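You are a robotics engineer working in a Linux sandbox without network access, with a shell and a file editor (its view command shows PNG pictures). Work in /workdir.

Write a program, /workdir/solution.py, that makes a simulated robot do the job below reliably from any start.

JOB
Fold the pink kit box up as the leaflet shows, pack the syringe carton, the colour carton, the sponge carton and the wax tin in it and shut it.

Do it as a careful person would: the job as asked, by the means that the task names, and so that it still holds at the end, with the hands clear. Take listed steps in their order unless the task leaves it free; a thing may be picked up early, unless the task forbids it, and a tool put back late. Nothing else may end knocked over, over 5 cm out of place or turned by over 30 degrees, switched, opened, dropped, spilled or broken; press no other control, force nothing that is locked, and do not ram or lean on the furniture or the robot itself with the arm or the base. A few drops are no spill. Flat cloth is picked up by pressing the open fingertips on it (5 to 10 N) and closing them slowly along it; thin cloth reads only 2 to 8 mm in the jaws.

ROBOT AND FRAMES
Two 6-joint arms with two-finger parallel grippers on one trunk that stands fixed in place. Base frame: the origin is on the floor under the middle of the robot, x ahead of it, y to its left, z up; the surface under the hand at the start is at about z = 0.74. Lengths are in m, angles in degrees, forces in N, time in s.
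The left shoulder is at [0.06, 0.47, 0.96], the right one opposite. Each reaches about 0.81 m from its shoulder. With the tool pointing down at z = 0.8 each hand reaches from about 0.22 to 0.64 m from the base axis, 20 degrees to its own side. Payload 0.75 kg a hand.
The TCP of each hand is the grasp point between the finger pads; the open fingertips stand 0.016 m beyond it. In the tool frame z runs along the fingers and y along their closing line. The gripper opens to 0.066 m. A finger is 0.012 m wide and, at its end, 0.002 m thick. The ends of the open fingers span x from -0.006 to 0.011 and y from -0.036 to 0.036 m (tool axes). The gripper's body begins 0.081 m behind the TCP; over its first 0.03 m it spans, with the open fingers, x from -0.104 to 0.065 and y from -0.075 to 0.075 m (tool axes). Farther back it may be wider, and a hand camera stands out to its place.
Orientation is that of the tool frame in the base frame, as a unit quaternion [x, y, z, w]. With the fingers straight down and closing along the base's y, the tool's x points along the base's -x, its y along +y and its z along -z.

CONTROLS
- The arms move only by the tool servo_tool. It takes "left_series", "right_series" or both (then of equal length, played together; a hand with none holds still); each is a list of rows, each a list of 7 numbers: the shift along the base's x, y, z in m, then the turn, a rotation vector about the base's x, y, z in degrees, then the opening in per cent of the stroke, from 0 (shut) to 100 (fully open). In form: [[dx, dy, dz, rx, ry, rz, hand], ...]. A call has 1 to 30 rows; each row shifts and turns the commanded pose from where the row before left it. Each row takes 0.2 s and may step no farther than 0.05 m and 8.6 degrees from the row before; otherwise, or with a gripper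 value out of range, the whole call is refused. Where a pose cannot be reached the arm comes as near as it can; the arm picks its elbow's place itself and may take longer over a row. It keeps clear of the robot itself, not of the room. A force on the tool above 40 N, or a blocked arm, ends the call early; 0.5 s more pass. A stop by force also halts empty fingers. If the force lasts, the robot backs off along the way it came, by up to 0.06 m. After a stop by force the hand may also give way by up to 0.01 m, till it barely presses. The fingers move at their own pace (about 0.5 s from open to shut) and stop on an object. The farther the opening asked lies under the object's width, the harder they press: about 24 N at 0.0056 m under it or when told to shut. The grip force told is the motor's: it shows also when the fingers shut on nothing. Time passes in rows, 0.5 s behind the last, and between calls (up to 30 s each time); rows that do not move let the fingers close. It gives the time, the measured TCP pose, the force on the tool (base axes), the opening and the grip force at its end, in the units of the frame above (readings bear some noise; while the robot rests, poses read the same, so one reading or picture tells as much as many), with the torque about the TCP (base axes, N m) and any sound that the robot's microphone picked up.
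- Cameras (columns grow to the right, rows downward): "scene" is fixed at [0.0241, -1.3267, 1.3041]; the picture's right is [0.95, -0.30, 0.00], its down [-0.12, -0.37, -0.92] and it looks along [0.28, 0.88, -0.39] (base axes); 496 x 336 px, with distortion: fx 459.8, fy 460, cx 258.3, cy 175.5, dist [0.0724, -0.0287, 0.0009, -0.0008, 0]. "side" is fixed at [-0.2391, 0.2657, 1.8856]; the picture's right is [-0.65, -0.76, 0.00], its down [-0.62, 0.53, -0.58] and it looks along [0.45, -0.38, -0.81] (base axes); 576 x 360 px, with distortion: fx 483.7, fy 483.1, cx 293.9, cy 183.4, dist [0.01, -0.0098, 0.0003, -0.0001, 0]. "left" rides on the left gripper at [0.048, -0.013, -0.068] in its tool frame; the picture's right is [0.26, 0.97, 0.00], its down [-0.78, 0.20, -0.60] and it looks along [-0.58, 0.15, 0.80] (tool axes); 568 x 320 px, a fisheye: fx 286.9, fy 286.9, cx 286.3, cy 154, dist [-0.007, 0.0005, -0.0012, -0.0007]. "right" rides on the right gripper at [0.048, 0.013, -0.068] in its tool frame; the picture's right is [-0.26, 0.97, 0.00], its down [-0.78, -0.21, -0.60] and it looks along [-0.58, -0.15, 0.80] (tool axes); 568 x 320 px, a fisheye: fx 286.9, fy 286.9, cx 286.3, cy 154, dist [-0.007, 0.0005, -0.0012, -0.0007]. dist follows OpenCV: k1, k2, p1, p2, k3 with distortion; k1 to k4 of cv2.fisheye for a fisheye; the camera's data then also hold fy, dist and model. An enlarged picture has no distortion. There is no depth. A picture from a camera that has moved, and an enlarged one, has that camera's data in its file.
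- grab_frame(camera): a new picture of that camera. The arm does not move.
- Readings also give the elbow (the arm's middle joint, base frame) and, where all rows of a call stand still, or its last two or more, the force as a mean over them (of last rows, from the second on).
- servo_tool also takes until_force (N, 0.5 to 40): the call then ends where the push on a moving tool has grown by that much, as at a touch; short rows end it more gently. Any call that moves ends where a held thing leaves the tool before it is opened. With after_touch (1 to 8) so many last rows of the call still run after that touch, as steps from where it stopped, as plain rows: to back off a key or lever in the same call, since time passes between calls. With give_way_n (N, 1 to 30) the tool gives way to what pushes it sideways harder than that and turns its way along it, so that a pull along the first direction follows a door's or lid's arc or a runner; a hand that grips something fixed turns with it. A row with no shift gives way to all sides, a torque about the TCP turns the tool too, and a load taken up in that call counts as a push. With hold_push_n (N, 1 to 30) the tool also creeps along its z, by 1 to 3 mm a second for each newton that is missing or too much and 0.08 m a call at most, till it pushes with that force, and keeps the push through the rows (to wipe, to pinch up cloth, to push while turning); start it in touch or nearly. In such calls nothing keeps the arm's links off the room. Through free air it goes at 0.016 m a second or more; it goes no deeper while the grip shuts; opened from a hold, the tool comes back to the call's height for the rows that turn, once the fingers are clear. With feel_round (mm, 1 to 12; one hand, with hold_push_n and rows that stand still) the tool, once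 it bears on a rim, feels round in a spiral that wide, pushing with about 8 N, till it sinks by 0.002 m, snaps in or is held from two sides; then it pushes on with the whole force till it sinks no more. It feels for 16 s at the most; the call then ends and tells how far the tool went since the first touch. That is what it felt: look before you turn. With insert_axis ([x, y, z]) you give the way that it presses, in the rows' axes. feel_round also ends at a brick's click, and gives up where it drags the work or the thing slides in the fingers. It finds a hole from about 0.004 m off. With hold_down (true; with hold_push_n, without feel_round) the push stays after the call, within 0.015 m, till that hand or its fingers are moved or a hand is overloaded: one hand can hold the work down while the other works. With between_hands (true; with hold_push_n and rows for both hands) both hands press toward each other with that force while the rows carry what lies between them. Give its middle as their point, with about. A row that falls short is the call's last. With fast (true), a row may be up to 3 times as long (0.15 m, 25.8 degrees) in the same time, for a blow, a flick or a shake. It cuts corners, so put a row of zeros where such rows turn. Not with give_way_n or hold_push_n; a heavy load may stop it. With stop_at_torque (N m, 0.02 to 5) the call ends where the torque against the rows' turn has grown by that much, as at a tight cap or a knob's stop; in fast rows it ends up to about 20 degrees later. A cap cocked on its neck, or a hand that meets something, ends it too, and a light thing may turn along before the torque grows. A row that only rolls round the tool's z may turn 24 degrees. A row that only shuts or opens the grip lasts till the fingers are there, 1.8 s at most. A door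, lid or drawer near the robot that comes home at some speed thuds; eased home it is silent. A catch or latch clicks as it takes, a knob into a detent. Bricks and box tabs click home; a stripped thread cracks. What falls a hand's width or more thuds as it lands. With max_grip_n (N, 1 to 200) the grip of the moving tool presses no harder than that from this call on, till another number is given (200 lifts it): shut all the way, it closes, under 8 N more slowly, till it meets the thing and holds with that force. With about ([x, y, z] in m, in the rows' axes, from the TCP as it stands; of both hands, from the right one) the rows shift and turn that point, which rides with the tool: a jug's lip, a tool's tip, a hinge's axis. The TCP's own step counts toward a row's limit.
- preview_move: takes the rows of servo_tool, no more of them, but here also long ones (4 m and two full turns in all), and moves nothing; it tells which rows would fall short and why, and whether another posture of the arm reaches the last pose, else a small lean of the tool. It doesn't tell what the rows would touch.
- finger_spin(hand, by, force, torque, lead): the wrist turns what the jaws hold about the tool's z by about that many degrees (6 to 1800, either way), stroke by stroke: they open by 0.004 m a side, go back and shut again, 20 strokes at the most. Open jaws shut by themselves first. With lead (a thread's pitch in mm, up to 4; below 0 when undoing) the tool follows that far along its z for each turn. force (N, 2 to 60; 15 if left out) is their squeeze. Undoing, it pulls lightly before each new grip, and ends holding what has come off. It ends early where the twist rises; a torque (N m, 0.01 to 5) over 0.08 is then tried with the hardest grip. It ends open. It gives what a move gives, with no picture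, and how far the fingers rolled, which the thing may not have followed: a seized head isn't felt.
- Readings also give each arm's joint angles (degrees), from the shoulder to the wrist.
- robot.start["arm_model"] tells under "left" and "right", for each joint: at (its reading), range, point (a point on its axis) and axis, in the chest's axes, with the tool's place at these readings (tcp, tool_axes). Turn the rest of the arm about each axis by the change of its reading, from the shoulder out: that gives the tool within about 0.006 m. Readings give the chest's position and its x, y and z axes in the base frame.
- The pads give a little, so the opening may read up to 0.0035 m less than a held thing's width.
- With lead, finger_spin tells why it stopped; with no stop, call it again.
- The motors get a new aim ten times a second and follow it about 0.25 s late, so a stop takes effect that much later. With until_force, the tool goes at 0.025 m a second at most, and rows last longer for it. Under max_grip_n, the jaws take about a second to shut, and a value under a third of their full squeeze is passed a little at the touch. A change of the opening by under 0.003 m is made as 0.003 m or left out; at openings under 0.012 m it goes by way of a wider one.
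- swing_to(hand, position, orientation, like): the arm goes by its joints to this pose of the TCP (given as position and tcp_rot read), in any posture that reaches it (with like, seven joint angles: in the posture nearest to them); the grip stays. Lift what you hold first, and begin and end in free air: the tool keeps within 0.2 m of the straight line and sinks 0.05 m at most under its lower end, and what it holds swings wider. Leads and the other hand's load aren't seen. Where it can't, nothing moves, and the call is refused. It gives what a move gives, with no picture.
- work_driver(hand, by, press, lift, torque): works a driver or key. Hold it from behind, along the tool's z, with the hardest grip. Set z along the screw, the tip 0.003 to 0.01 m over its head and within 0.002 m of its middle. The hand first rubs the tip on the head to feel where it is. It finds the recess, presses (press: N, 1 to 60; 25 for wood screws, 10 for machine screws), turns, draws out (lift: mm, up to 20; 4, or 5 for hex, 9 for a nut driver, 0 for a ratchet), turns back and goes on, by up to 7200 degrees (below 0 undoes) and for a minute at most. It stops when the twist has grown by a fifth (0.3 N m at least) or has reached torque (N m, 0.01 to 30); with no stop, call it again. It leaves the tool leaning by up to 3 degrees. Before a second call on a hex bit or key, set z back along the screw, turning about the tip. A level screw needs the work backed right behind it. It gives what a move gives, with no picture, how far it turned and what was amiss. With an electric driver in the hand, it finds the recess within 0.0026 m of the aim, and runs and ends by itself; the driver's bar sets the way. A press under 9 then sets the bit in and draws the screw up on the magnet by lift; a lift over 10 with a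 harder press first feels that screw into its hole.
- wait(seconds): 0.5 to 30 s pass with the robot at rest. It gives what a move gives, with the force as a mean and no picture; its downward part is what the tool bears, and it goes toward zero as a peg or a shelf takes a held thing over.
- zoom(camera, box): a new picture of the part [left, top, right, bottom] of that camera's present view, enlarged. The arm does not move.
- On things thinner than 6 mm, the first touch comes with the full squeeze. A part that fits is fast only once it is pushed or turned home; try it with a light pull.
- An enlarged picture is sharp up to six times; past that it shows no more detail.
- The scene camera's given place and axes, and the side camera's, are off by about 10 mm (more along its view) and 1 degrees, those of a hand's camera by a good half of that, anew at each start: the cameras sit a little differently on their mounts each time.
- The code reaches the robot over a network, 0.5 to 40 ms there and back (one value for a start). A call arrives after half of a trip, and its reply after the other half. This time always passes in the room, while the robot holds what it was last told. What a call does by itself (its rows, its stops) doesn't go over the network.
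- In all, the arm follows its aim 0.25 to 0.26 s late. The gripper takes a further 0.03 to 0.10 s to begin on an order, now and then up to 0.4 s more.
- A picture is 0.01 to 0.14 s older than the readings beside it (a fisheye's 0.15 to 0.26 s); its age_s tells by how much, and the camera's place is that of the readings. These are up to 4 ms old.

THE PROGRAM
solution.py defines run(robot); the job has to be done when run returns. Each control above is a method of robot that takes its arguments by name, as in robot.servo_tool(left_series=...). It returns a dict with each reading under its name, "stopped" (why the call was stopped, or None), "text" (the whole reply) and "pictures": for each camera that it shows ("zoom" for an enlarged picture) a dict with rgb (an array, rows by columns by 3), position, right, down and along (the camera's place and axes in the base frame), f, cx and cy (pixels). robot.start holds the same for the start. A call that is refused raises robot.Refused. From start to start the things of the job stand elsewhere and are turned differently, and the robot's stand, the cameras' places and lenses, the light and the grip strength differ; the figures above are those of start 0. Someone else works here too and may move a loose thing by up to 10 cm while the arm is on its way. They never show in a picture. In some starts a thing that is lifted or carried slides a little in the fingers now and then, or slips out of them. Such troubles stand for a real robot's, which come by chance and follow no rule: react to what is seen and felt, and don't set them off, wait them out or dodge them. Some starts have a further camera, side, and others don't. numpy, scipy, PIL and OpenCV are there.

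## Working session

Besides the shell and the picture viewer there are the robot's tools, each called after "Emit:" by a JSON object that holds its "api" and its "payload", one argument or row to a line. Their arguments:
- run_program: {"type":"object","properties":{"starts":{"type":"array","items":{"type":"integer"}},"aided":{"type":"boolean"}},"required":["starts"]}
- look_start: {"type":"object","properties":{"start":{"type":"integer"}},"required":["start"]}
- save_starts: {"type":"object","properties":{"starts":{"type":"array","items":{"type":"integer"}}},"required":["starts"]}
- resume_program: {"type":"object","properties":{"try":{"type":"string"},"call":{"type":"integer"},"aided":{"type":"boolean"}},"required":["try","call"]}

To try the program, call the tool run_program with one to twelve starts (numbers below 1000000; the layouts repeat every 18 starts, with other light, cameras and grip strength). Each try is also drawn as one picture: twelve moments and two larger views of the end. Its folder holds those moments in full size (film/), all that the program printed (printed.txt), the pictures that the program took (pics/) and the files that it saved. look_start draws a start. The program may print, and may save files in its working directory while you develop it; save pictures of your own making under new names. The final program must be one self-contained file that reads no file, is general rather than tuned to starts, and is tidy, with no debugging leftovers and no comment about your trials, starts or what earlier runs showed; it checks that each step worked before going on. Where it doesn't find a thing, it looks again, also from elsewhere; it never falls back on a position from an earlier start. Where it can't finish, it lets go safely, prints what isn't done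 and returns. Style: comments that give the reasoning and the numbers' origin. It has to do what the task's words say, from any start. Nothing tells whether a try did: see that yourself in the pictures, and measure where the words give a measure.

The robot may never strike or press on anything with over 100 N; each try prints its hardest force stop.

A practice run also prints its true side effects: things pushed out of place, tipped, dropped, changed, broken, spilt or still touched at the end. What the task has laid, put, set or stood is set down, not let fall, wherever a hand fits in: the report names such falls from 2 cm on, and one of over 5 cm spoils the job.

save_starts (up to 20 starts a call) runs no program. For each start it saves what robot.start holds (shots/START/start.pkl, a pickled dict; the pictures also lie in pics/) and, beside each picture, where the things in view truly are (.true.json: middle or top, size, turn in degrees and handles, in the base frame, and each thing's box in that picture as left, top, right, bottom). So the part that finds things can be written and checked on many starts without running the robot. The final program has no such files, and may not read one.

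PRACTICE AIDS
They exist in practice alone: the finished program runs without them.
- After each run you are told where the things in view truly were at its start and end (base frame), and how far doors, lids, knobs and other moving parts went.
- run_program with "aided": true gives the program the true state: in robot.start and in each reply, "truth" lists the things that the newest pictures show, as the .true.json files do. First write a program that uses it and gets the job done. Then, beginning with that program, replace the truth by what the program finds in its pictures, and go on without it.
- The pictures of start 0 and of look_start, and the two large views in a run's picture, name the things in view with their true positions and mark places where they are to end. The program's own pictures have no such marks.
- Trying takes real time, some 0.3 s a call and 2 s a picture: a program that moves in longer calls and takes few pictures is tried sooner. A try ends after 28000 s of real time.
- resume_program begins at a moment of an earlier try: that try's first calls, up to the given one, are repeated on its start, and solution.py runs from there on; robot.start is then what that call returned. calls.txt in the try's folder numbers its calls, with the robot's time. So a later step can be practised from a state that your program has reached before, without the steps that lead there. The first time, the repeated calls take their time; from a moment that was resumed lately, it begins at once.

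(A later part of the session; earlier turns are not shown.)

```bash
cd /workdir; cat src/e_arm.py src/f_bench.py
```

```text
# ---------------------------------------------------------------------------------------- the arms

# Measured on the robot, from the shoulder out: how stiffly each motor holds its aim (N m per
# degree), and by how many degrees friction leaves it short of it.
STIFFNESS = np.array([1.6, 4.0, 3.6, 0.75, 1.2, 0.2])
FRICTION = np.array([0.37, 0.8, 0.33, 0.22, 0.18, 0.33])
# The hand's outermost points in the tool frame: the ends of the fingers' rail, the bracket, the
# camera, the fingers' roots and the wrist. The first three follow the sizes given in the task.
HULL = np.array([(x, y, z) for xs, ys, zs in (((-14, 14), (-75, 75), (-81, -111)),
                                              ((-104,), (-22, 22), (-81, -130)),
                                              ((65,), (-25, 25), (-68, -100)),
                                              ((-22, 28), (-60, 60), (-40,)),
                                              ((-35, 35), (-35, 35), (-200,)))
                 for x in xs for y in ys for z in zs], float)
PLATFORM = np.array([170.0, 90.0])  # x and z of the front upper edge of the robot's own platform
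# The joints' ranges in robot.start['arm_model'] less a margin, and without the straight wrist.
JOINT_RANGE = np.array([(-168, -100, 0, -168, 12, -168), (168, 68.5, 165, 168, 122, 168)])
NO_PUSH = np.zeros(3)
FELL_SHORT = 'it fell short'


class Arm:
    """One arm, moved by the true pose of its tool.

    The true joint angles are the read ones plus `offset`. The rows of servo_tool are steps of a
    commanded pose that cannot be read, so `aim` keeps book of it. Each aim lies beyond its goal by
    the friction, and by what the soft joints give under the force that the tool is to exert.
    """

    def __init__(self, rig, side):
        self.rig, self.side = rig, side
        self.offset = np.zeros(6)
        picture = rig.readings['pictures'][side]
        u, _, v = np.linalg.svd(np.column_stack([picture[k] for k in ('right', 'down', 'along')]))
        self.mount = inv(self.read_pose) @ frame(u @ v, np.multiply(picture['position'], 1000) - TABLE * Z)
        self.balance = np.ones(3, np.float32)
        self.opening = self.width
        self.finger = 0  # which fingertip bears the load: +-1 as in hand(), 0 for the middle
        self.slipped_at = None
        self.forget()

    def forget(self):
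        """After a stop, the robot's aim is where the arm stands."""
        self.aim, self.goal, self.trust = self.read_pose, self.pose, 0
        self.lag, self.load, self.trim = np.zeros(6), NO_PUSH, np.zeros(3)

    def reading(self, name):
        return np.array(self.rig.readings['%s_%s' % (self.side, name)], float)

    @property
    def read_pose(self):
        R = Rotation.from_quat(self.reading('tcp_rot')).as_matrix()
        return frame(R, self.reading('position') * 1000 - TABLE * Z)

    @property
    def q(self):
        return joints(self.side, self.read_pose)

    @property
    def pose(self):
        return forward(self.side, self.q + self.offset)

    @property
    def width(self):
        return float(self.reading('gripper_width')) * 1000

    @property
    def miss(self):
        """From the fingertips to where they should be."""
        return apply(self.goal, TIP) - apply(self.pose, TIP)

    def look(self):
        return View(self.rig.call('grab_frame', camera=self.side)['pictures'][self.side], self)

    def room(self, M, push=NO_PUSH):
        """How many mm the arm has to spare at a pose (or many), pushing with a force."""
        q = joints(self.side, M) - self.offset
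        q = q + torques(self.side, q, TIP, push) / STIFFNESS
        # By preview_move, the robot refuses aims with the wrist beyond 598 mm, with the hand near
        # the arm's own foot, or with HULL within 6 mm of PLATFORM.
        aim = forward(self.side, q)
        spare = [593 - norm(wrist(self.side, P), axis=-1) for P in (M, aim)]
        spare.append(norm((apply(M[..., None, :, :], HULL) - SHOULDER[self.side])[..., :2], axis=-1).min(-1) - 140)
        for P, keep in ((M, 0), (aim, 9)):
            beyond = apply(P[..., None, :, :], HULL)[..., ::2] - PLATFORM
            gap = np.where((beyond > 0).all(-1), norm(beyond, axis=-1), beyond.max(-1))
            spare.append(gap.min(-1) - keep)
        # The last joint must not get there by way of a full turn. A degree counts as 3 mm.
        q[..., 5] = wrap(q[..., 5] - q[..., 0] + self._yaw(M)) + q[..., 0] - self._yaw(M)
        spare.append(3 * np.minimum(q - JOINT_RANGE[0], JOINT_RANGE[1] - q).min(-1))
        if self.rig.leaflet:
            spare.append(self.rig.leaflet.distance(apply(M[..., None, :, :], HULL)).min(-1) - 8)
        return np.min(spare, 0)

    def _yaw(self, M):
        """The hand's yaw as in hand(), counted through the middle of the wrist's range."""
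        middle = -45 if self.side == 'left' else 45
        turn = np.degrees(np.arctan2(-M[..., 1, 0] - M[..., 0, 1], M[..., 1, 1] - M[..., 0, 0]))
        return wrap(turn - middle) + middle

    def _split(self, M):
        """Tip, lean and yaw: in these terms paths are straight and never wind the wrist up."""
        sideways = np.cross(M[:3, 2], Z)
        lean = sideways / (norm(sideways) + 1e-12) * np.degrees(np.arctan2(norm(sideways), -M[2, 2]))
        return np.r_[apply(M, TIP), lean, self._yaw(M)]

    def within_reach(self, M):
        """The pose, drawn in toward the shoulder if the arm would have to be stretched straight."""
        w = wrist(self.side, M)
        return frame(p=w * min(0, 595 / norm(w) - 1)) @ M

    def _path(self, poses, openings, step, turn):
        a, was, path = self._split(self.goal), self.opening, []
        for M, opening in zip(poses, openings):
            b = self._split(M)
            count = int(max(norm(b[:3] - a[:3]) / step, norm(b[3:] - a[3:]) / turn, 0.01) - 1e-6) + 1
            for k in np.arange(1, count + 1) / count:
                x = a + (b - a) * k
                R = Rotation.from_rotvec(x[3:6], degrees=True).as_matrix() @ rot(Z, x[6]) @ DOWN
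                path.append((self.within_reach(frame(R, x[:3] - R @ TIP)), was + (opening - was) * k))
            a, was = b, opening
        return path

    def move(self, poses, opening=None, push=None, step=25, turn=6, rest=0, **options):
        """Runs through poses, then rests for some rows. Returns why the robot stopped, or None.

        `opening` is one width, taken up at once, or one for each pose. The force that the tool
        exerts goes over to `push` along the way. `step` and `turn` are the most for a row.
        """
        poses = np.reshape(poses, (-1, 4, 4))
        if np.ndim(opening) == 0:
            self.opening = self.opening if opening is None else opening
            opening = [self.opening] * len(poses)
        path = self._path(poses, opening, step, turn)
        loads = np.linspace(self.load, self.load if push is None else push, len(path) + 1)[1:]
        plan = [(*point, load) for point, load in zip(path, loads)]
        plan += plan[-1:] * rest
        if norm(wrist(self.side, poses[-1])) > 612:
            raise Trouble('the %s arm does not reach its goal' % self.side)
        while plan:
            rows = [self._row(*point) for point in plan[:30]]
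            reply = self.rig.call('servo_tool', **{self.side + '_series': rows}, **options)
            short = 'out of reach' in reply['text'] or norm(self.miss) > 35
            stopped = reply['stopped'] or (FELL_SHORT if short else None)
            # Card that slides off a pad ends a call just as a lost load does; the move goes on.
            slipped = stopped and re.search(r'row (\d+).*held thing left', stopped)
            if stopped:
                self.forget()
            if slipped:
                self.slipped_at = apply(self.pose, TIP)
            elif stopped:
                return stopped
            done = int(slipped[1]) if slipped else 30
            plan = plan[done:] or (plan[-1:] if slipped and len(plan) > 1 else [])
        return None

    def _row(self, M, opening, load):
        q = joints(self.side, M)
        # Friction changes sides as soon as a joint's goal has moved by a tenth of a degree.
        self.lag = np.clip(self.lag + (q - joints(self.side, self.goal)) / 0.06, -1, 1)
        q = q - self.offset
        point = TIP + Y * self.finger * min(opening + 3, OPEN) / 2
        aim = forward(self.side, q + FRICTION * self.lag + torques(self.side, q, point, load) / STIFFNESS)
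        way = aim[:3, 3] + self.trim - self.aim[:3, 3]
        turn = Rotation.from_matrix(aim[:3, :3] @ self.aim[:3, :3].T).as_rotvec(degrees=True)
        part = min(1, 49 / (norm(way) + 1e-9), 8.5 / (norm(turn) + 1e-9))  # a row's limits
        R = Rotation.from_rotvec(turn * part, degrees=True).as_matrix()
        self.aim = frame(R @ self.aim[:3, :3], self.aim[:3, 3] + way * part)
        self.goal, self.opening, self.load = M, opening, load
        return np.r_[way * part / 1000, turn * part, np.clip(100 * opening / OPEN, 0, 100)].tolist()

    def reach(self, poses, opening=None, within=None, **options):
        """Moves through free air and comes to rest, with `within` that near to the last pose."""
        poses = np.reshape(poses, (-1, 4, 4))
        for _ in range(4):
            self.goal, self.load, self.trim = self.pose, NO_PUSH, np.zeros(3)
            stopped = self.move(poses, opening, rest=3, **options)
            if stopped == FELL_SHORT and norm(apply(poses[-1], TIP) - apply(self.pose, TIP)) < (within or 20):
                return
            if stopped:
                raise Trouble('the %s arm was stopped: %s' % (self.side, stopped))
            # Nothing touches the tool, so what a moved joint misses by is an error in the books.
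            wrong = (self.q + self.offset - joints(self.side, self.goal)) * abs(self.lag)
            self.aim = forward(self.side, joints(self.side, self.aim) + wrong * (0.6 if self.trust else 1))
            self.trust += 1
            if within is None or norm(self.miss) < within:
                return
            poses = poses[-1:]

    def make_up(self, rows=2):
        """Under load: aims farther by most of what the tips still miss, by 12 mm in all at most."""
        self.trim = self.trim + 0.7 * self.miss
        self.trim *= min(1, 12 / (norm(self.trim) + 1e-9))
        if rows:
            self.move([self.goal] * rows)

    def travel(self, M, height, opening=None, within=None):
        """Goes to a pose by way of a height that clears whatever lies between."""
        ends = [self.pose, M]
        over = [shift(0, 0, max(0, height - apply(P, TIP)[2])) @ P for P in ends]
        near = norm(ends[0][:2, 3] - M[:2, 3]) < 15 and norm(untwist(inv(ends[0]) @ M)[3:]) < 10
        self.reach([M] if near else [*over, M], opening, within, step=35, turn=7)

    def grip(self, opening, force=200, rows=6):
        """Opens or shuts the jaws in place; under a force limit they need over a second."""
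        return self.move([self.goal] * rows, opening, max_grip_n=force)


class Rig:
    """The robot: its latest readings, its two arms, and the leaflet that they must keep clear of."""

    def __init__(self, robot):
        self.robot, self.readings, self.leaflet, self.clicks = robot, robot.start, None, 0
        self.left, self.right = Arm(self, 'left'), Arm(self, 'right')
        self.arms = (self.left, self.right)

    def call(self, name, **arguments):
        try:
            reply = getattr(self.robot, name)(**arguments)
        except self.robot.Refused as refusal:
            raise Trouble('the robot refused %s: %s' % (name, refusal)) from refusal
        if 'left_position' in reply:
            self.readings = reply
        self.clicks += str(reply.get('heard')).count('click')
        return reply

    def wait(self, seconds):
        self.call('wait', seconds=float(seconds))


def looking_at(target, distance, yaw=0, lean=0, toward=0):
    """Tool pose whose camera has the target in the part of its picture that the fingers leave free."""
    R = hand((0, 0, 0), yaw, lean, toward)[:3, :3]
    # The lens sits at (48, 0, -68); that free part lies 22 degrees ahead of the fingers' axis.
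    return frame(R, np.asarray(target, float) - R @ ((48, 0, -68) + distance * rot(Y, -22) @ Z))


class Calibration:
    """Joint offsets and camera mounts that make all pictures of the resting box agree."""

    def __init__(self, rig, views):
        self.arms = rig.arms
        self.mounts, weights = [], []
        for arm in self.arms:
            mount, information = fit_mount([v for v in views if v.arm is arm])
            arm.mount = mount
            self.mounts.append(mount)
            # Offsets are 1 to 2 degrees a joint.
            weights.append(np.block([[np.eye(6) / 1.7, np.zeros((6, 6))],
                                     [np.zeros((6, 6)), np.linalg.cholesky(information).T]]))
        self.weights = np.array(weights)
        self.x = np.zeros((2, 12))
        self.places, self.sightings = [], []

    def begin(self, pose):
        """Starts a series of pictures during which the box stays where it is."""
        self.places.append([*pose[:2, 3], heading(pose[:, 0])])

    def add(self, view, fit):
        C = inv(view.pose) @ fit.pose
        # The fit's own doubt, and 0.4 mm and 0.08 degrees that the joints add from pose to pose.
        doubt = inv(fit.information + np.diag(np.r_[np.full(6, 1e-4), np.full(len(NAMES), 1.0)]))[:6, :6]
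        swing = np.eye(6)
        swing[:3, 3:] = np.radians(np.cross(inv(C)[:3, 3], np.eye(3))).T
        doubt += swing @ np.diag(np.repeat([0.4, 0.08], 3) ** 2) @ swing.T
        self.sightings.append((self.arms.index(view.arm), view.q, len(self.places) - 1, inv(C),
                               np.linalg.cholesky(inv(doubt)).T))

    def _misfits(self, x):
        own, places = x[:24].reshape(2, 12), x[24:].reshape(-1, 3)
        mounts = [remount(mount, part[6:]) for mount, part in zip(self.mounts, own)]
        out = [(self.weights @ own[..., None]).ravel()]
        for k, q, place, seen, weight in self.sightings:
            camera = forward(self.arms[k].side, q + own[k, :6]) @ mounts[k]
            misfit = weight @ untwist(seen @ inv(camera) @ planar(*places[place]))
            # A picture that disagrees with the rest by far counts for little.
            out.append(misfit / (1 + (misfit ** 2).sum() / 30) ** 0.25)
        return np.concatenate(out)

    def solve(self):
        """Sets the arms' calibration and returns the box's pose."""
        x = least_squares(self._misfits, np.r_[self.x.ravel(), np.ravel(self.places)], max_nfev=12).x
        self.x, self.places = x[:24].reshape(2, 12), list(x[24:].reshape(-1, 3))
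        for arm, mount, part in zip(self.arms, self.mounts, self.x):
            arm.offset, arm.mount = part[:6], remount(mount, part[6:])
            arm.goal = arm.pose
        return planar(*self.places[-1])


# ----------------------------------------------------------------------------- looking and finding

PARKING = {'left': np.array([290, 340, 230]), 'right': np.array([290, -400, 230])}


class Bench:
    """The scene as it is known, and the ways of looking at it."""

    def __init__(self, robot):
        self.rig = Rig(robot)
        self.left, self.right = self.rig.arms
        self.box, self.items = Box(), kit_items()
        self.calibration, self.table, self.views = None, None, []

    def other(self, arm):
        return self.right if arm is self.left else self.left

    def fly(self, arm, M, opening=None, within=None):
        """Takes a hand to a pose in the world, over the box and the things."""
        arm.travel(arm.within_reach(M), max(self.box.top, 20) + 35, opening, within)

    def park(self, arm):
        """Takes an arm to its own side, out of the other's way."""
        if norm(apply(arm.pose, TIP) - PARKING[arm.side]) > 30:
            self.fly(arm, hand(PARKING[arm.side]), OPEN)

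    def look_round(self):
        """Pictures of the whole table; leaning toward the robot, a camera sees the far side."""
        views = []
        for arm in self.rig.arms:
            self.park(arm)
        for arm, places in ((self.left, (330, 110)), (self.right, (-380, -160))):
            for y, lean in zip(np.repeat(places, 2), (-25, 18, 18, -25)):
                self.fly(arm, hand((300, y, 260), 0, lean), OPEN)
                views.append(arm.look())
            self.park(arm)
        return views

    def survey(self):
        """Finds the flat blank, calibrates the arms on it, and maps what else is on the table."""
        for arm in self.rig.arms:
            arm.travel(hand(PARKING[arm.side] + 30 * Z), 260, OPEN)
        self.views = self.look_round()
        self.calibration = Calibration(self.rig, self.views)
        self.box.pose = search_box(self.views, self.box.angles, planar(400, -150, 0), 320, 60)
        self.calibration.begin(self.box.pose)
        for view in sorted(self.views, key=self._blank_in_view, reverse=True)[:4]:
            self.calibrate_by(view)
        if not self.calibration.sightings:
            raise Trouble('the flat box was not found')
        for arm in (self.right, self.left):
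            if self.calibrate(arm) < 2:
                raise Trouble('the %s camera did not make out the flat box' % arm.side)
            arm.balance = white_balance([v for v in self.views if v.arm is arm], self.box)
            self.park(arm)
        self.rig.leaflet = Leaflet(self.views)
        for item in self.items:
            if not self.sight(item, self.views, 2.5):
                self.find(item)
        self.table = TableMap(self.views, self.box, self.items)

    def _blank_in_view(self, view):
        return (~view.colours_at(apply(self.box.pose, RIM_POINT)[None])[1]).sum()

    def calibrate_by(self, view):
        """Adds a picture to the calibration if it shows the box well."""
        box, sigma = self.box, np.r_[25, 25, 15, 4, 4, 4, np.clip(self.box.doubt, 0.3, 2)]
        fit = Fit(view, box.pose, box.angles, sigma)
        if fit.share < 0.75:
            fit = max(fit, Fit(view, search_box([view], box.angles, box.pose, 80, 15), box.angles, sigma),
                      key=lambda f: f.found.sum())
        # The first fit's search was drawn to its guess; this one starts from the answer.
        fit = Fit(view, fit.pose, box.angles, np.minimum(sigma, [4] * 3 + [1] * 3 + [2] * len(NAMES)))
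        if fit.share < 0.65 or fit.found.sum() < 80:
            return False
        self.calibration.add(view, fit)
        box.pose = self.calibration.solve()
        return True

    def calibrate(self, arm):
        """Looks at the box's near end with the hand turned and leant in ways as it will be at work."""
        s, good = (1 if arm is self.left else -1), 0
        for u, v, distance, yaw, lean, toward in (
                (0, 100, 270, 0, 0, 0), (60, 90, 220, -90, 15, 90), (-60, 100, 200, 0, 40, 90),
                (0, 120, 210, 90, 25, 45), (60, 60, 230, -45, 30, 180), (-80, 110, 190, 0, 25, 20),
                (0, 90, 330, -60, 35, 100), (0, 110, 280, 30, 45, 110), (0, 130, 340, 0, 30, 120),
                (0, 150, 380, -90, 30, 90), (0, 150, 400, -45, 45, 130)):
            v += 50 * (arm is self.right)
            M = self.box.pose @ looking_at((u, s * v, 0), distance, s * yaw, lean, s * toward)
            # The leaflet stands behind the blank and leans away from it.
            tip = apply(M, TIP)
            if arm.room(M) > 0 and tip[0] < self.box.pose[0, 3] + 60 and apply(inv(self.box.pose), tip)[0] < 60:
                arm.travel(M, 120, OPEN)
                self.views.append(arm.look())
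                good += self.calibrate_by(self.views[-1])
            if good == 6:
                break
        return good

    def viewpoints(self, arm, target, distance):
        """Poses from which an arm can look at a point, the plainest first and each unlike the last."""
        home = heading(SHOULDER[arm.side] - target)
        options = grid([0, 60], [0, 45, -45, 90, -90], [0, 15, 30, 45], [home, 180, 0]).reshape(-1, 4)
        options = options[np.argsort(abs(options[:, :3]) @ (0.4, 0.3, 1), kind='stable')]
        poses = np.array([looking_at(target, distance + more, *turns) for more, *turns in options])
        others = apply(self.other(arm).pose, HULL)
        apart = norm(apply(poses[:, None], HULL)[:, :, None] - others, axis=-1).min((1, 2))
        eyes = []
        for M in poses[(arm.room(poses) > 0) & (apart > 90) & (apply(poses, TIP)[:, 2] > self.box.top + 30)]:
            eye = apply(M, arm.mount[:3, 3])
            if all(norm(eye - before) > 90 for before in eyes):
                eyes.append(eye)
                yield M

    def observe(self, arm, *names, at=None, within=2.5):
        """Looks at the box until it is made out and the named creases are measured; returns the view."""
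        box, wanted = self.box, [INDEX[name] for name in names]
        if at is None:
            at = np.mean([box.points(n, CORNERS[INDEX[n]]).mean(0) for n in names or ['base']], 0) * (0.8, 0.9, 1)
        seen = False
        for _, M in zip(range(4), self.viewpoints(arm, apply(box.pose, at), 260)):
            self.fly(arm, M, OPEN)
            view = arm.look()
            seen |= box.update(view)
            if seen and (box.doubt[wanted] < within).all():
                break
        if not seen or (box.doubt[wanted] > 2.5 * within).any():
            raise Trouble('the %s camera did not make out the %s' % (arm.side, ' and '.join(names) or 'box'))
        return view

    def sight(self, item, views, worst):
        """Takes the item's pose from its best sighting in some pictures, if one is good enough."""
        found = [(misfit + (0 if item.pose is None else 0.004 * norm(M[:2, 3] - item.pose[:2, 3])), M)
                 for view in views for misfit, M in item.sightings(view, self.box)
                 if misfit < worst and 150 < M[0, 3] < 760 and -600 < M[1, 3] < 420]
        if self.box.locked.any():
            # Things in the box score 0.6 to 0.9, and under 0.2 if they are not there.
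            found += [(-score, M) for score, M in (item.match_in(view, self.box) for view in views) if score > 0.4]
        if found:
            item.pose = min(found, key=lambda f: f[0])[1]
        return bool(found)

    def find(self, item, arm=None):
        """Looks for an item where it was last seen, and failing that all over the table."""
        for attempt in range(3):
            if item.pose is not None:
                looker = arm or (self.left if item.pose[1, 3] > -100 else self.right)
                self.park(self.other(looker))
                for _ in range(2):
                    # A partial sighting only tells where to look next.
                    for _, M in zip(range(2), self.viewpoints(looker, item.pose[:3, 3], 300)):
                        self.fly(looker, M, OPEN)
                        view = looker.look()
                        if self.sight(item, [view], 2.5 + attempt):
                            return
                    if not self.sight(item, [view], 9):
                        break
            self.sight(item, self.look_round(), 9)
        raise Trouble('the %s was not found' % item.name)
```

```bash
cd /workdir; cat src/d_things.py src/g_mover.py | head -c 29000
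```

```text
# ------------------------------------------------------------------- the other things on the table

class Item:
    """One of the four things to pack, told from the others by its colour and its size."""

    def __init__(self, name, size, hue, saturation, slot, grips):
        self.name, self.size, self.hue, self.saturation = name, np.array(size, float), hue, saturation
        self.slot, self.grips = slot, grips
        self.round = size[0] == size[1]
        self.pose = None  # of the middle of its underside, x along its length
        self.packed = False
        corners = self.outline()
        self.rim = corners if self.round else np.concatenate(np.linspace(corners, np.roll(corners, 1, 0), 5)[1:])

    def outline(self, size=None):
        """Its corners on the table, in its own frame."""
        a, b, _ = (self.size if size is None else size) / 2
        if self.round:
            return np.c_[a * unit(np.arange(0, 360, 15)), np.zeros(24)]
        return np.array([(a, b, 0), (-a, b, 0), (-a, -b, 0), (a, -b, 0)])

    def _own_colour(self, rgb):
        """Which pixels have its colour; also their saturation and brightness."""
        hue, saturation, value = cv2.split(cv2.cvtColor(rgb / 255, cv2.COLOR_RGB2HSV))
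        own = (abs(wrap(hue - self.hue[0])) < self.hue[1]) & (saturation > self.saturation[0]) & (value > 0.14)
        return own, saturation, value

    def match_in(self, view, box):
        """How well (0 to 1) its top is seen between the box's walls, and at what pose.

        The shaded floor in there is deep red, which spoils outlines. So this goes by the white
        label within its 4 mm border of colour; the tin is green all over.
        """
        plan = grid(np.arange(-100, 101), np.arange(-85, 86), [CARD + self.size[2]])[:, :, 0]
        colours, hidden = view.colours_at(apply(box.pose, plan))
        own, saturation, _ = self._own_colour(colours * view.arm.balance)
        own, plain = np.float32(own & ~hidden), np.float32((saturation < 0.3) & ~hidden)
        reach, best = np.ceil(norm(self.size[:2]) / 2), (0, None)
        around = grid(*[np.arange(-reach, reach + 1)] * 2, [0])[:, :, 0]

        def share(image, part):
            return cv2.filter2D(image, -1, np.float32(part / part.sum()), borderType=cv2.BORDER_CONSTANT)

        for yaw in range(0, 1 if self.round else 180, 3):
            P = abs(apply(planar(0, 0, -yaw), around)[..., :2])
            depth = self.size[0] / 2 - norm(P, axis=-1) if self.round else (self.size[:2] / 2 - P).min(-1)
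            score = share(own, (0 < depth) & (depth < 4)) * share(np.maximum(plain, own * self.round), depth > 5)
            k = np.unravel_index(score.argmax(), score.shape)
            best = max(best, (score[k], box.pose @ planar(*plan[k][:2], yaw)), key=lambda found: found[0])
        return best

    def sightings(self, view, box):
        """(misfit in mm, pose) for each patch of its colour, were it the item lying on the table."""
        own, saturation, value = self._own_colour(view.smooth * view.arm.balance)
        mask = np.uint8(own & ~view.blind)
        _, specks, sizes, _ = cv2.connectedComponentsWithStats(mask)
        rows, columns = np.nonzero(mask & (sizes[specks, cv2.CC_STAT_AREA] > 12))
        eye, rays = view.pose[:3, 3], view.rays(np.c_[columns, rows])
        ground = eye + rays * -eye[2] / np.minimum(rays[:, 2:], -0.01)
        card = panel_frames(box.angles)
        on_card = np.isfinite(first_hit(card, *(apply(inv(box.pose), P) for P in (eye, ground))))
        keep = (rays[:, 2] < -0.35) & (saturation[rows, columns] > np.take(self.saturation, on_card))
        # Deep in the box's corners the card is as red as the colour carton, but under half as bright.
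        keep &= ~on_card | (value[rows, columns] > 0.5 * np.percentile(np.r_[0, value[rows, columns][keep]], 80))
        rows, columns, ground = rows[keep], columns[keep], ground[keep, :2]
        # A white label covers most of the top, so coloured parts within 44 mm are joined up.
        cells = tuple(np.clip((ground - eye[:2]) / 4 + 300, 0, 599).astype(int).T)
        plan = np.zeros((600, 600), np.uint8)
        plan[cells] = 1
        patches = cv2.connectedComponents(cv2.dilate(plan, np.ones((11, 11))))[1][cells]
        beside_robot = cv2.dilate(np.uint8(view.blind), np.ones((5, 5)))[rows, columns] > 0
        ways, found = unit(np.arange(0, 360, 10)), []
        for k in np.flatnonzero(np.bincount(patches) > 60):
            # The patch's shadow on the table, lit from the lens, must reach as far in each
            # direction as that of the item's bottom and top, unless fingers or a wall hide it there.
            shadow = ground[patches == k] @ ways.T
            extent, outermost = shadow.max(0), shadow.argmax(0)
            beyond = np.c_[ground[patches == k][outermost] + 6 * ways, np.zeros(len(ways))]
            behind_wall = first_hit(card, *(apply(inv(box.pose), P) for P in (eye, beyond))) < 1 - 25 / eye[2]
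            whole = ~beside_robot[patches == k][outermost] & ~behind_wall
            grow = eye[2] / (eye[2] - self.size[2])

            def misfit(x):
                bottom = apply(planar(*x[:3]), self.outline())[:, :2]
                both = np.r_[bottom, eye[:2] + (bottom - eye[:2]) * grow]
                over = extent - (both @ ways.T).max(0) - x[3]
                return np.r_[np.where(whole | (over > 0), over, 0), 3 * x[3]]

            middle = shadow.mean(0)[[0, 9]]
            start = min(([*middle, yaw, 0] for yaw in range(0, 180, 15)), key=lambda x: misfit(x).std())
            best = least_squares(misfit, start, max_nfev=20)
            cut = 1 - whole.mean()
            found.append((np.sqrt((best.fun ** 2).mean()) + 8 * cut, planar(*best.x[:3])))
        return found


def kit_items():
    """Sizes as measured on pictures. A slot is (u, v, the hand's yaw) in the box; the slots leave
    6 mm or more round each thing, and room for the fingers in this order. Grips are the headings of
    the closing line in the thing's own frame that fit the jaws, the one used for packing first.
    """
    return [Item('syringe carton', (125, 30, 19), (222, 17), (0.36, 0.36), (0, -49, 0), (90,)),
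            Item('colour carton', (72, 42, 19), (354, 10), (0.45, 0.68), (0, 20, -90), (90,)),
            Item('sponge carton', (56, 40, 19), (45, 12), (0.28, 0.35), (50, 10, 0), (0, 90)),
            Item('wax tin', (48, 48, 19), (163, 17), (0.22, 0.22), (-51, 12, 0), (90, 0, 45, 135))]


def white_balance(views, box):
    """Gains that take a camera's colour cast away: the card is then (1, 0.70, 0.80) in hue."""
    card = [np.array([[1, 0.7, 0.8]])]
    for view in views:
        colours, hidden = view.colours_at(apply(box.pose, grid(np.arange(-80, 81, 8), np.arange(-250, 151, 8), [CARD])[:, :, 0]))
        card.append(colours[~hidden] / (colours[~hidden, :1] + 1))
    return np.float32(card[0][0] / np.median(np.concatenate(card), 0))


class Leaflet:
    """The leaning sheet behind the blank, found by triangulating its print."""

    SIZE = (420, 306)  # width, and height along the sheet, measured on pictures

    def __init__(self, views):
        P = self._raised_points(views)
        rng, best = np.random.default_rng(0), np.zeros(len(P), bool)
        for _ in range(400 if len(P) > 3 else 0):
            a, b, c = P[rng.choice(len(P), 3, replace=False)]
            n = np.cross(b - a, c - a)
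            n *= -np.sign(n[0]) / (norm(n) + 1e-9)
            on = abs((P - a) @ n) < 3
            if n[0] < -0.5 and 0.1 < n[2] < 0.8 and on.sum() > best.sum():
                best = on
        if best.sum() < 25:
            raise Trouble('the leaflet was not found')
        P = P[best]
        n = np.linalg.svd(P - P.mean(0), full_matrices=False)[2][2]
        n *= -np.sign(n[0])
        along = np.cross(n, Z) / norm(n[:2])
        up = np.cross(along, n)
        foot = P.mean(0) - up * P[:, 2].mean() / up[2]
        ends = np.sort((P - foot) @ along)[[2, -3]]
        # If only a part of the print was seen, the rest of the sheet may lie to either side.
        self.half = max(self.SIZE[0] - 25 - np.ptp(ends) / 2, np.ptp(ends) / 2 + 20)
        self.pose = frame(np.c_[along, up, n], foot + along * ends.mean())

    @staticmethod
    def _raised_points(views):
        sift, matcher, features, points = cv2.SIFT_create(), cv2.BFMatcher(), [], [np.zeros((0, 3))]
        for view in views:
            keys, looks = sift.detectAndCompute(cv2.cvtColor(view.rgb, cv2.COLOR_RGB2GRAY), np.uint8(~view.blind))
            if len(keys) > 10:
                features.append((view.pose[:3, 3], view.rays(np.array([k.pt for k in keys])), looks))
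        for (a, rays_a, looks_a), (b, rays_b, looks_b) in itertools.combinations(features, 2):
            pairs = [(m.queryIdx, m.trainIdx) for m, second in matcher.knnMatch(looks_a, looks_b, 2)
                     if m.distance < 0.8 * second.distance]
            i, j = np.array(pairs, int).reshape(-1, 2).T
            n = np.cross(rays_a[i], rays_b[j])
            spread = norm(n, axis=1) + 1e-9
            P = a + rays_a[i] * ((np.cross(b - a, rays_b[j]) * n).sum(1) / spread ** 2)[:, None]
            meet = (abs(n @ (b - a)) / spread < 3) & (spread > 0.15)
            points.append(P[meet & (P > (350, -750, 25)).all(1) & (P < (950, 250, 400)).all(1)])
        return np.concatenate(points)

    def distance(self, P):
        """How far points are from the sheet and the stand behind it."""
        x, y, z = np.moveaxis(apply(inv(self.pose), P), -1, 0)
        beyond = np.stack([abs(x) - self.half, y - self.SIZE[1], z], -1)
        return norm(np.maximum(beyond, 0), axis=-1) + np.minimum(beyond.max(-1), 0)


class TableMap:
    """Where the table top is bare, in cells of 4 mm."""

    CELLS = grid(np.arange(120, 760, 4), np.arange(-700, 520, 4), [0])[:, :, 0].astype(float)

    def __init__(self, views, box, items):
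        covered = panel_at(apply(inv(box.pose), self.CELLS)) >= 0
        ring = (cv2.dilate(np.uint8(covered), np.ones((13, 13))) > cv2.dilate(np.uint8(covered), np.ones((5, 5))))
        votes = np.zeros(covered.shape)
        for arm in {view.arm for view in views}:
            seen = []
            for view in (v for v in views if v.arm is arm):
                colours, hidden = view.colours_at(self.CELLS)
                sight = view.pose[:3, 3] - self.CELLS
                steep = sight[..., 2] / norm(sight, axis=-1)
                total = colours.sum(-1, keepdims=True) + 1
                seen.append((np.concatenate([colours / total, np.log(total)], -1), ~hidden * (steep > 0.4) * steep ** 2))
            # Each camera has a colour cast of its own; the table's colour is that round the blank.
            samples = np.concatenate([colours[ring & (weight > 0)] for colours, weight in seen])
            for colours, weight in seen if len(samples) else ():
                off = abs(colours - np.median(samples, 0))
                votes += weight * np.where((off[..., :3].max(-1) < 0.028) & (off[..., 3] < 0.8), 1, -1)
        # The blank and the four things will not stay; under and right beside them is table.
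        bare = np.uint8((votes > 0) | (cv2.dilate(np.uint8(covered), np.ones((5, 5))) > 0))
        for item in items:
            corners = apply(item.pose, item.outline(item.size + 40))
            cv2.fillPoly(bare, [np.round((corners - self.CELLS[0, 0])[:, 1::-1] / 4).astype(np.int32)], 1)
        bare = cv2.medianBlur(bare, 5)
        self.spare = 4 * cv2.distanceTransform(bare, cv2.DIST_L2, 3)

    def room(self, P):
        """How far points are from the nearest place that is not bare table."""
        i = np.clip(np.round((P - self.CELLS[0, 0])[..., :2] / 4), 0, np.array(self.spare.shape) - 1).astype(int)
        return self.spare[i[..., 0], i[..., 1]]


# ------------------------------------------------------------------------------------ moving things

# What the flat blank and the low fingers round it take up of the table: half width, v from, v to.
WORK_AREA = np.array([(155, -320, 165), (105, -320, 195), (50, -320, 245)])
BOX_AREA = np.array([(150, -320, 105)])  # the same once the front wall is up
ITEM_GRIP = 8  # N: ample for things of some tens of grams, and gentle on light cartons


def beyond_area(area, B, P):
    """How far points P (world) lie outside an area round the box at pose(s) B; the least of them."""
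    u, v, _ = np.moveaxis(apply(inv(B)[..., None, :, :], P), -1, 0)
    return np.min([np.max([abs(u) - half, low - v, v - high], 0) for half, low, high in area], 0).min(-1)


def between(A, B, count):
    """Poses on the table, evenly from A to B."""
    a, b = ([*M[:2, 3], heading(M[:, 0])] for M in (A, B))
    return planar(*np.linspace(a, b, count).T)


class Mover(Bench):
    """Moves the things and the box to where the arms can work on them."""

    def __init__(self, robot):
        super().__init__(robot)
        self.site = None  # where the box is to be for the work that needs both arms
        self.carried = None  # arm, item, grasp, width, and the place that it was taken from

    # ---- things

    def grasps(self, item, packing=False):
        """Tool poses in the item's frame, the width that each grips, and how awkward each is."""
        slack = (0, 25, -25, 45, -45) if item.size[0] > 100 and not packing else (0,)
        grips = item.grips if item.round or not packing else item.grips[:1]
        leans, rolls = ((0, 10, -10), (0,)) if packing else ((0, 15, -15, 30, -30, 42, -42), (0, 13, -13))
        poses, widths, costs = [], [], []
        for grip, flip, lean, roll, along in itertools.product(grips, (0, 180), leans, rolls, slack):
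            width = item.size[1] if item.round or grip else item.size[0]
            R = rot(Z, grip + flip - 90) @ rot(X, roll) @ rot(Y, lean) @ DOWN
            # The fingertips end 5 mm above the table, the last 16 mm of the pads round the middle.
            tip = (along, 0, 5 + (width / 2 + 6) * np.sin(np.radians(abs(roll)))) + 8 * R[:, 2] * (1, 1, 0)
            M = frame(R, tip - R @ TIP)
            if apply(M, HULL[HULL[:, 2] < -60])[:, 2].min() > 28:
                poses.append(M)
                widths.append(width)
                costs.append(abs(lean) * 0.4 + abs(roll) * 1.2 + abs(along) * 0.3 + (width > 50) * 5)
        return np.array(poses), np.array(widths), np.array(costs)

    def clear_of_others(self, item, P):
        """How far points (..., n, 3) are from the other things; the least of them."""
        spare = [np.full(P.shape[:-1], 100.0)]
        for thing in self.items:
            if thing is not item:
                spare.append((abs(apply(inv(thing.pose), P)[..., :2]) - thing.size[:2] / 2).max(-1))
        return np.min(spare, (0, -1))

    def grasp_room(self, arm, item, M, width):
        """Room for the arm, and for its fingers to close on the item, at world poses M."""
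        reach = np.stack([width / 2 + 2, width / 2 + 9, np.minimum(width + 16, OPEN) / 2 + 7], -1)
        corners = grid([-8, 14], [-1, 1], [8]).reshape(-1, 3)
        fingers = corners * np.stack(np.broadcast_arrays(1, reach, 1), -1)[..., None, :]
        fingers = apply(M[..., None, :, :], fingers.reshape(*reach.shape[:-1], -1, 3))
        spare = [arm.room(M), arm.room(shift(0, 0, 70) @ M), 2 * self.clear_of_others(item, fingers),
                 2 * self.box.clearance(fingers).min(-1),
                 self.box.clearance(apply(M[..., None, :, :], HULL[HULL[:, 2] < -60])).min(-1) - 20]
        return np.min(spare, 0)

    def best_grasp(self, arm, item, packing=False):
        """(pose in the item's frame, width) of the arm's best grasp, or None."""
        G, widths, costs = self.grasps(item, packing)
        room = self.grasp_room(arm, item, item.pose @ G, widths)
        k = np.argmax(np.minimum(room, 12) - costs - 1000 * (room < 0))
        return (G[k], widths[k]) if room[k] >= 0 else None

    def free_spot(self, arm, item, grasp, width, keep_free):
        """Where the arm best sets the item down: out of the way and handy for the left hand, or
        failing that nearer to the left arm. Returns None if there is no such place.
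        """
        places = grid(np.arange(200, 640, 12), np.arange(-120, 400, 12), np.arange(0, 360, 30)).reshape(-1, 3)
        places = places[norm(places[:, :2] - SHOULDER['left'][:2], axis=1) < 620]
        B = planar(*places.T)
        rim = apply(B[:, None], item.rim)
        # Other things are kept far enough off for a finger to fit between.
        corners = self.box.corners
        box_area = [(abs(corners[:, 0]).max(), corners[:, 1].min(), corners[:, 1].max())]
        spare = np.min([self.table.room(rim).min(-1) - 10, self.clear_of_others(item, rim) - 24,
                        beyond_area(box_area, self.box.pose, rim) - 18], 0)
        B, rim, spare = B[spare > 0], rim[spare > 0], spare[spare > 0]
        spare = np.minimum(spare, self.grasp_room(arm, item, B @ grasp, width))
        G, widths, costs = self.grasps(item, True)
        handy = self.grasp_room(self.left, item, B[:, None] @ G[costs < 9], widths[costs < 9]).max(-1) - 4
        away = np.min([beyond_area(area, M, rim) for area, M in keep_free], 0)
        # Things go as far out of the way as they can without taking the room of those to follow.
        score = (np.minimum(spare, 8) + np.minimum(handy, 8) + np.minimum(away, 15) + 100 * (away > 0) * (handy > 0)
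                 - 0.01 * norm(B[:, :2, 3] - item.pose[:2, 3], axis=1) - 1000 * (spare < 0))
        if len(B) == 0 or score.max() < -500:
            return None
        return B[score.argmax()]

    def pick(self, arm, item, grasp, width):
        """Takes the item, unless a last look shows that it has been moved. Tells if it is held."""
        opening = min(width + 16, OPEN)
        self.park(self.other(arm))
        before = item.pose
        R = (before @ grasp)[:3, :3]
        self.fly(arm, frame(R, before[:3, 3] - R @ (-35, 0, 103)), OPEN)  # all of it in the picture
        view = arm.look()
        if not self.sight(item, [view], 4):
            # Partly hidden, it is seen too poorly to correct its pose, but well enough to be sure of it.
            if not any(norm(M[:2, 3] - before[:2, 3]) < 20 for _, M in item.sightings(view, self.box)):
                return False
        # The outline does not tell a thing's ends apart, nor the tin's turn.
        turned = 0 if item.round else wrap(heading(item.pose[:, 0]) - heading(before[:, 0]), 180)
        item.pose = planar(*item.pose[:2, 3], heading(before[:, 0]) + turned)
        M = item.pose @ grasp
        if norm(item.pose[:2, 3] - before[:2, 3]) > 15 or abs(turned) > 15 or arm.room(M) < -6:
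            return False
        arm.reach([arm.within_reach(shift(0, 0, z) @ M) for z in (55, 22)], opening, within=1.5)
        arm.reach(M, step=8)
        arm.grip(0, ITEM_GRIP, rows=9)
        if abs(arm.width - width + 1) < 6:
            self.carried = (arm, item, grasp, width, item.pose)
            return True
        self.let_go(arm, opening)
        return False

    def let_go(self, arm, opening):
        arm.grip(opening, rows=3)
        self.carried = None
        arm.reach(shift(0, 0, 60) @ arm.pose, step=12)

    def haul(self, poses, step):
        """Moves the hand that holds an item. Tells whether it still holds it."""
        arm, item, _, width, _ = self.carried
        arm.slipped_at = apply(poses[0], TIP)
        arm.reach(poses, within=1.5, step=step, turn=5)
        if abs(arm.width - width + 1) > 7:
            item.pose = planar(*arm.slipped_at[:2], 0)
            self.let_go(arm, OPEN)
        return self.carried is not None

    def hold_over(self, target, height):
        """Takes the held item over a place, with its underside at a height. Tells if it is held."""
        arm, _, grasp, _, _ = self.carried
        over = [shift(0, 0, height + apply(grasp, TIP)[2] - apply(P, TIP)[2]) @ P for P in (arm.goal, target @ grasp)]
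        return self.haul(over[:1], 10) and self.haul(over[1:], 15)

    def bring(self, target, height):
        """Carries the held item at a height, and sets it down at the target."""
        arm, item, grasp, width, _ = self.carried
        if self.hold_over(target, height) and self.haul([shift(0, 0, 9) @ target @ grasp], 8):
            arm.move([target @ grasp] * 3, step=3)
            item.pose = planar(*target[:2, 3], heading(target[:, 0]))
            self.let_go(arm, min(width + 10, OPEN))

    def lies_packed(self, item):
        """Whether it is in its slot, or at least in the box where no hand can get at it.

        The limits allow for the 4 mm by which a sighting errs.
        """
        M = inv(self.box.pose) @ item.pose
        u, v, _ = apply(M, item.rim).T
        if not self.box.locked.any() or abs(u).max() > 95 or v.min() < -81 or v.max() > 74:
            return False
        turn = 0 if item.round else wrap(heading(M[:, 0]) - item.slot[2] + item.grips[0] - 90, 180)
        in_slot = norm(M[:2, 3] - item.slot[:2]) < 11 and abs(turn) < 15
        return in_slot or not any(self.best_grasp(arm, item) for arm in self.rig.arms)

    def stow(self, item, keep_free):
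        """Gets an item out of the areas given, to where the left hand can take it for packing."""
        def done():
            item.packed = self.lies_packed(item)
            away = min(beyond_area(area, M, apply(item.pose, item.rim)) for area, M in keep_free)
            return item.packed or away > -4 and self.best_grasp(self.left, item, True)

        for _ in range(7):
            if done():
                return
            self.find(item)
            for arm in self.rig.arms if not done() else ():
                grasp = self.best_grasp(arm, item)
                spot = grasp and self.free_spot(arm, item, *grasp, keep_free)
                if spot is not None and norm(untwist(inv(spot) @ item.pose)) > 15:
                    height = 32 + (self.box.top if self.box.top > 10 else 0)
                    if self.pick(arm, item, *grasp):
                        self.bring(spot, height)
                    self.find(item)
                    break
            else:
                break
        if not done():
            raise Trouble('the %s could not be put out of the way' % item.name)

    def make_way(self, area, poses):
        """Stows every loose thing that lies in the area round any of these poses of the box."""
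        keep_free = [(area, M) for M in poses] + [(WORK_AREA if self.box['wall top'] < 70 else BOX_AREA, self.site)]
        for item in sorted(self.items, key=lambda item: norm(item.pose[:3, 3] - SHOULDER['left'])):
            if not item.packed:
                self.stow(item, keep_free)

    # ---- the box

    def work(self, arm, poses, opening=None, push=None, **options):
        """Arm.move with poses and force in the box frame."""
        B = self.box.pose
        return arm.move(B @ np.asarray(poses), opening, None if push is None else B[:3, :3] @ push, **options)

    def hover(self, arm, M, opening):
        """Goes to a pose of the box frame and looks; if the box has been moved, goes after it."""
        for _ in range(3):
            before = self.box.pose
            self.fly(arm, before @ M, opening)
            if not self.box.update(arm.look()):
                self.observe(arm)
                if norm(untwist(inv(before) @ self.box.pose)) < 4:
                    return self.fly(arm, self.box.pose @ M, opening)
            elif norm(untwist(inv(before) @ self.box.pose)) < 8:
                return None
            if arm.room(self.box.pose @ M) < 0:
                break
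        raise Trouble('the box is not where it was')

    def press(self, arm, pose_at, force, lean=0, sideways=NO_PUSH):
        """Sets the fingertips down on flat card, pose_at(height of the tips), and keeps them pressed.

        The aim first goes as far under the card as the soft arm needs for that force; the robot's
        own control, which pushes along the fingers, then only has to trim it.
        """
        arm.reach(self.box.pose @ pose_at(8), within=1.5)
        self.work(arm, [pose_at(z) for z in (5.5, CARD, CARD, CARD, CARD)], push=sideways - (force - 1) * Z)
        self.work(arm, [pose_at(CARD)] * 4, **holding(force, lean))

    def unload(self, arm):
        """Takes the force off until the tips have just left the card."""
        M, pressed = arm.goal, apply(arm.pose, TIP)[2]
        for rise in range(2, 16, 3):
            arm.move([shift(0, 0, rise) @ M] * 3, push=NO_PUSH)
            if apply(arm.pose, TIP)[2] > pressed + 0.7:
                break
        arm.trust = 0

    def release(self, arm):
        """Opens the jaws about the fingertip that bears the load. Opened under load, they would
        drive that tip into the card, where it sticks fast.
        """
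        self.unload(arm)
        was, clear = arm.width, shift(0, 0, 3) @ arm.goal
        arm.move([clear] * 2)
        widths = np.linspace(was, OPEN, int((OPEN - was) / 5) + 2)[1:]
        arm.move([clear @ shift(0, -arm.finger * (w - was) / 2, 0) for w in widths], widths, max_grip_n=200)
        arm.finger = 0

    def lift_off(self, arm, height=70):
        """Takes the force off before moving away: a pressed tip would drag the card along."""
        self.unload(arm)
        arm.finger = 0
        arm.reach(shift(0, 0, height) @ arm.pose)

    def room_at(self, B, needs):
        """The least room, with the box at pose(s) B, for it and for (arm, pose, force) in its frame."""
        corners = apply(B[..., None, :, :], self.box.corners)
        spare = [self.rig.leaflet.distance(corners).min(-1) - 10, corners[..., 0].min(-1) - 110,
                 self.table.room(apply(B[..., None, :, :], grid([-75, 75], [-200, 70], [0]).reshape(-1, 3))).min(-1) - 5]
        return np.min(spare + [arm.room(B @ M, B[..., :3, :3] @ push) for arm, M, push in needs], 0)

    def best_place(self, needs, near, yaws=tuple(range(-20, 21, 4))):
        """The box's pose with the most room, up to 18 mm, and of those the nearest to a given one."""
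        places = grid(np.arange(280, 480, 10), np.arange(-300, 100, 10), yaws).reshape(-1, 3)
        B = planar(*places.T)
        room = self.room_at(B, needs)
        way = norm((places - (*near[:2, 3], heading(near[:, 0]))) * (1, 1, 4), axis=1)
        k = np.argmax(np.minimum(room, 18) - 0.08 * way - 100 * (room < 0))
        if room[k] < -3:
            raise Trouble('there is no place for the box at which the arms can do the next step')
        return B[k]

    def ensure(self, needs):
        """Moves the box, and things in its way, until it lies where these poses can be taken."""
        area = WORK_AREA if self.box['wall top'] < 70 else BOX_AREA
        for attempt in range(6):
            box = self.box
            if self.room_at(box.pose, needs) > (0 if attempt < 3 else -5):
                return self.make_way(area, [box.pose])
            target = self.best_place(needs, between(box.pose, self.site, 4)[2])
            hold, move = self._best_hold(self._side_holds(), target), self.carry
            if not hold:
                # Dragging cannot turn the box. If that is needed, it brings a side within reach.
                level = planar(*target[:2, 3], heading(box.pose[:, 0]))
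                with suppress(Trouble):
                    level = self.best_place(needs, box.pose, [heading(box.pose[:, 0])])
                hold, move = self._best_hold(self._flat_holds(), level), self.drag
            if not hold:
                raise Trouble('neither arm can move the box')
            self.make_way(area, between(box.pose, hold[-1], 5))
            self.park(self.other(hold[0]))
            riders = [(item, inv(box.pose) @ item.pose) for item in self.items if item.packed]
            move(*hold)
            for item, M in riders:
                item.pose = box.pose @ M
        raise Trouble('the box could not be moved to where the arms can work on it')

    def _side_holds(self):
        """(cost, arm, pose, force) for taking a raised side by its faces, 20 mm below its top."""
        box = self.box
        return [(abs(v) / 8, arm, hand(box.points(name, (s * 118, v, CARD / 2)), yaw, s * (90 - box[name])), NO_PUSH)
                for name, s in (('near side', -1), ('far side', 1)) if box[name] > 65
                for arm, v, yaw in itertools.product(self.rig.arms, (0, -40, 40), (90, -90))]

    def _flat_holds(self):
        """The same for pressing two fingertips on bare, flat card."""
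        places = (-160,) if any(item.packed for item in self.items) else (-60, 0, -150, 60)
        return [(abs(v + 60) / 10 + lean / 5, arm, hand((0, v, 0), 0, lean, 180), -14 * Z)
                for arm in self.rig.arms for v in places for lean in (0, 25) if v < 60 or self.box.top < 30]

    def _best_hold(self, holds, target):
        """The arm and pose with room for the longest part of the way, and where that part ends."""
        way = between(self.box.pose, target, 7)
        rooms = np.array([np.minimum.accumula
```

```bash
cd /workdir; cat src/d_things.py src/g_mover.py | tail -c +29001; cat src/j_job.py
```

```text
te(arm.room(way @ M, push)) for _, arm, M, push in holds])
        if not holds or rooms[:, 1].max() <= 0:
            return None
        k = np.argmax(100 * (rooms > 0).sum(1) + np.clip(rooms[:, -1], 0, 15) - [hold[0] for hold in holds])
        return holds[k][1], holds[k][2], way[(rooms[k] > 0).sum() - 1]

    def drag(self, arm, M, target):
        """Slides the box under two pressed fingertips: card grips them better than the table."""
        self.hover(arm, shift(0, 0, 70) @ M, OPEN)
        self.press(arm, lambda z: shift(0, 0, z) @ M, 13)
        way = (target @ M - self.box.pose @ M)[:3, 3]
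        arm.move([arm.goal] * 2, push=6 * way / (norm(way) + 1e-9) - 14 * Z)
        arm.move(target @ shift(0, 0, CARD) @ M, step=5, **holding(12))
        self.lift_off(arm)
        self.box.pose = target
        self.observe(arm)

    def carry(self, arm, M, target):
        """Slides and turns the box by a raised side."""
        self.hover(arm, M @ shift(0, 0, -70), OPEN)
        arm.reach(self.box.pose @ M @ shift(0, 0, -30), 36)
        arm.reach(self.box.pose @ M, within=2, step=12)
        arm.grip(0, 16, rows=7)
        arm.reach(between(self.box.pose, target, 3)[1:] @ shift(0, 0, 2) @ M, step=10, turn=3)
        arm.reach(target @ M, within=2)
        self.box.pose = target
        arm.grip(30, rows=3)
        arm.reach(target @ M @ shift(0, 0, -50), step=15)
        self.observe(arm)


def holding(force, lean=0):
    """Options under which the robot keeps a downward force, also after the call."""
    return {'hold_push_n': float(force * np.cos(np.radians(lean))), 'hold_down': True}


# ----------------------------------------------------------------------------------------- the job

# A picture with nothing to fit in it can also end in a numerical error; that is a failed step too.
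FAILURES = (Trouble, ValueError, IndexError)


class Job(Packer):
    """The steps in their order, each tried again from a fresh look if it fails."""

    def clear_the_table(self):
        """Chooses where the box is to be folded, and takes the things out of its way."""
        self.site = self.best_place(self.ear_needs() + self.front_needs(), planar(375, -50, 0))
        self.make_way(WORK_AREA, between(self.box.pose, self.site, 5))

    def steps(self):
        """(step, what it achieves, the creases that it may leave anywhere if it fails)."""
        front = ('front wall', 'inner wall')
        return [(self.survey, 'finding the box and the things', ()),
                (self.clear_the_table, 'making room for the box', ()),
                (self.fold_sides, 'folding the sides up', ('near side', 'far side')),
                (self.fold_ears, 'turning the ears in', [name for name in NAMES if 'ear' in name.split()]),
                (self.raise_front, 'raising the front wall', front),
                (self.roll_front, 'locking the front wall', front),
                (self.fold_wings, 'folding the wings and the flap', ('near wing', 'far wing', 'flap')),
                (self.pack, 'packing the things', ()),
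                (self.shut_lid, 'shutting the lid', ('back wall', 'lid', 'flap'))]

    def withdraw(self):
        """Puts a held thing back, and takes the hands off the box: last the one that holds it down."""
        if self.carried:
            with suppress(Trouble):
                self.bring(self.carried[-1], self.box.top + 8)
        for arm in sorted(self.rig.arms, key=lambda arm: arm.load[2], reverse=True):
            if apply(arm.pose, TIP)[2] < self.box.top + 25 or arm.load.any():
                with suppress(Trouble):
                    self.release(arm)
                    arm.reach(arm.pose @ shift(0, 0, -45), step=12)
            with suppress(Trouble):
                self.park(arm)
        self.carried = None

    def take_stock(self, creases):
        """Measures the box anew, these creases from scratch."""
        self.box.doubt = np.maximum(self.box.doubt, 3.5)
        for name in creases:
            self.box.expect(name, self.box[name], 25)
        arm = self.left if 'front wall' in creases or self.box.pose[1, 3] > 0 else self.right
        for name in creases or ['base']:
            self.observe(arm, name, within=5)
        self.park(arm)

    def attempt(self, step, creases):
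        """Tells whether the step was done within four tries."""
        for tried in range(4):
            try:
                if tried and self.table:
                    self.take_stock(creases)
                step()
                return True
            except FAILURES as failure:
                print('%s: %s' % (step.__name__.replace('_', ' '), failure))
                self.withdraw()
        return False


def run(robot):
    job = Job(robot)
    steps = job.steps()
    while steps and job.attempt(steps[0][0], steps[0][2]):
        del steps[0]
    job.withdraw()
    print('Not done: %s.' % ', '.join(what for _, what, _ in steps) if steps else 'The box is packed and shut.')
```

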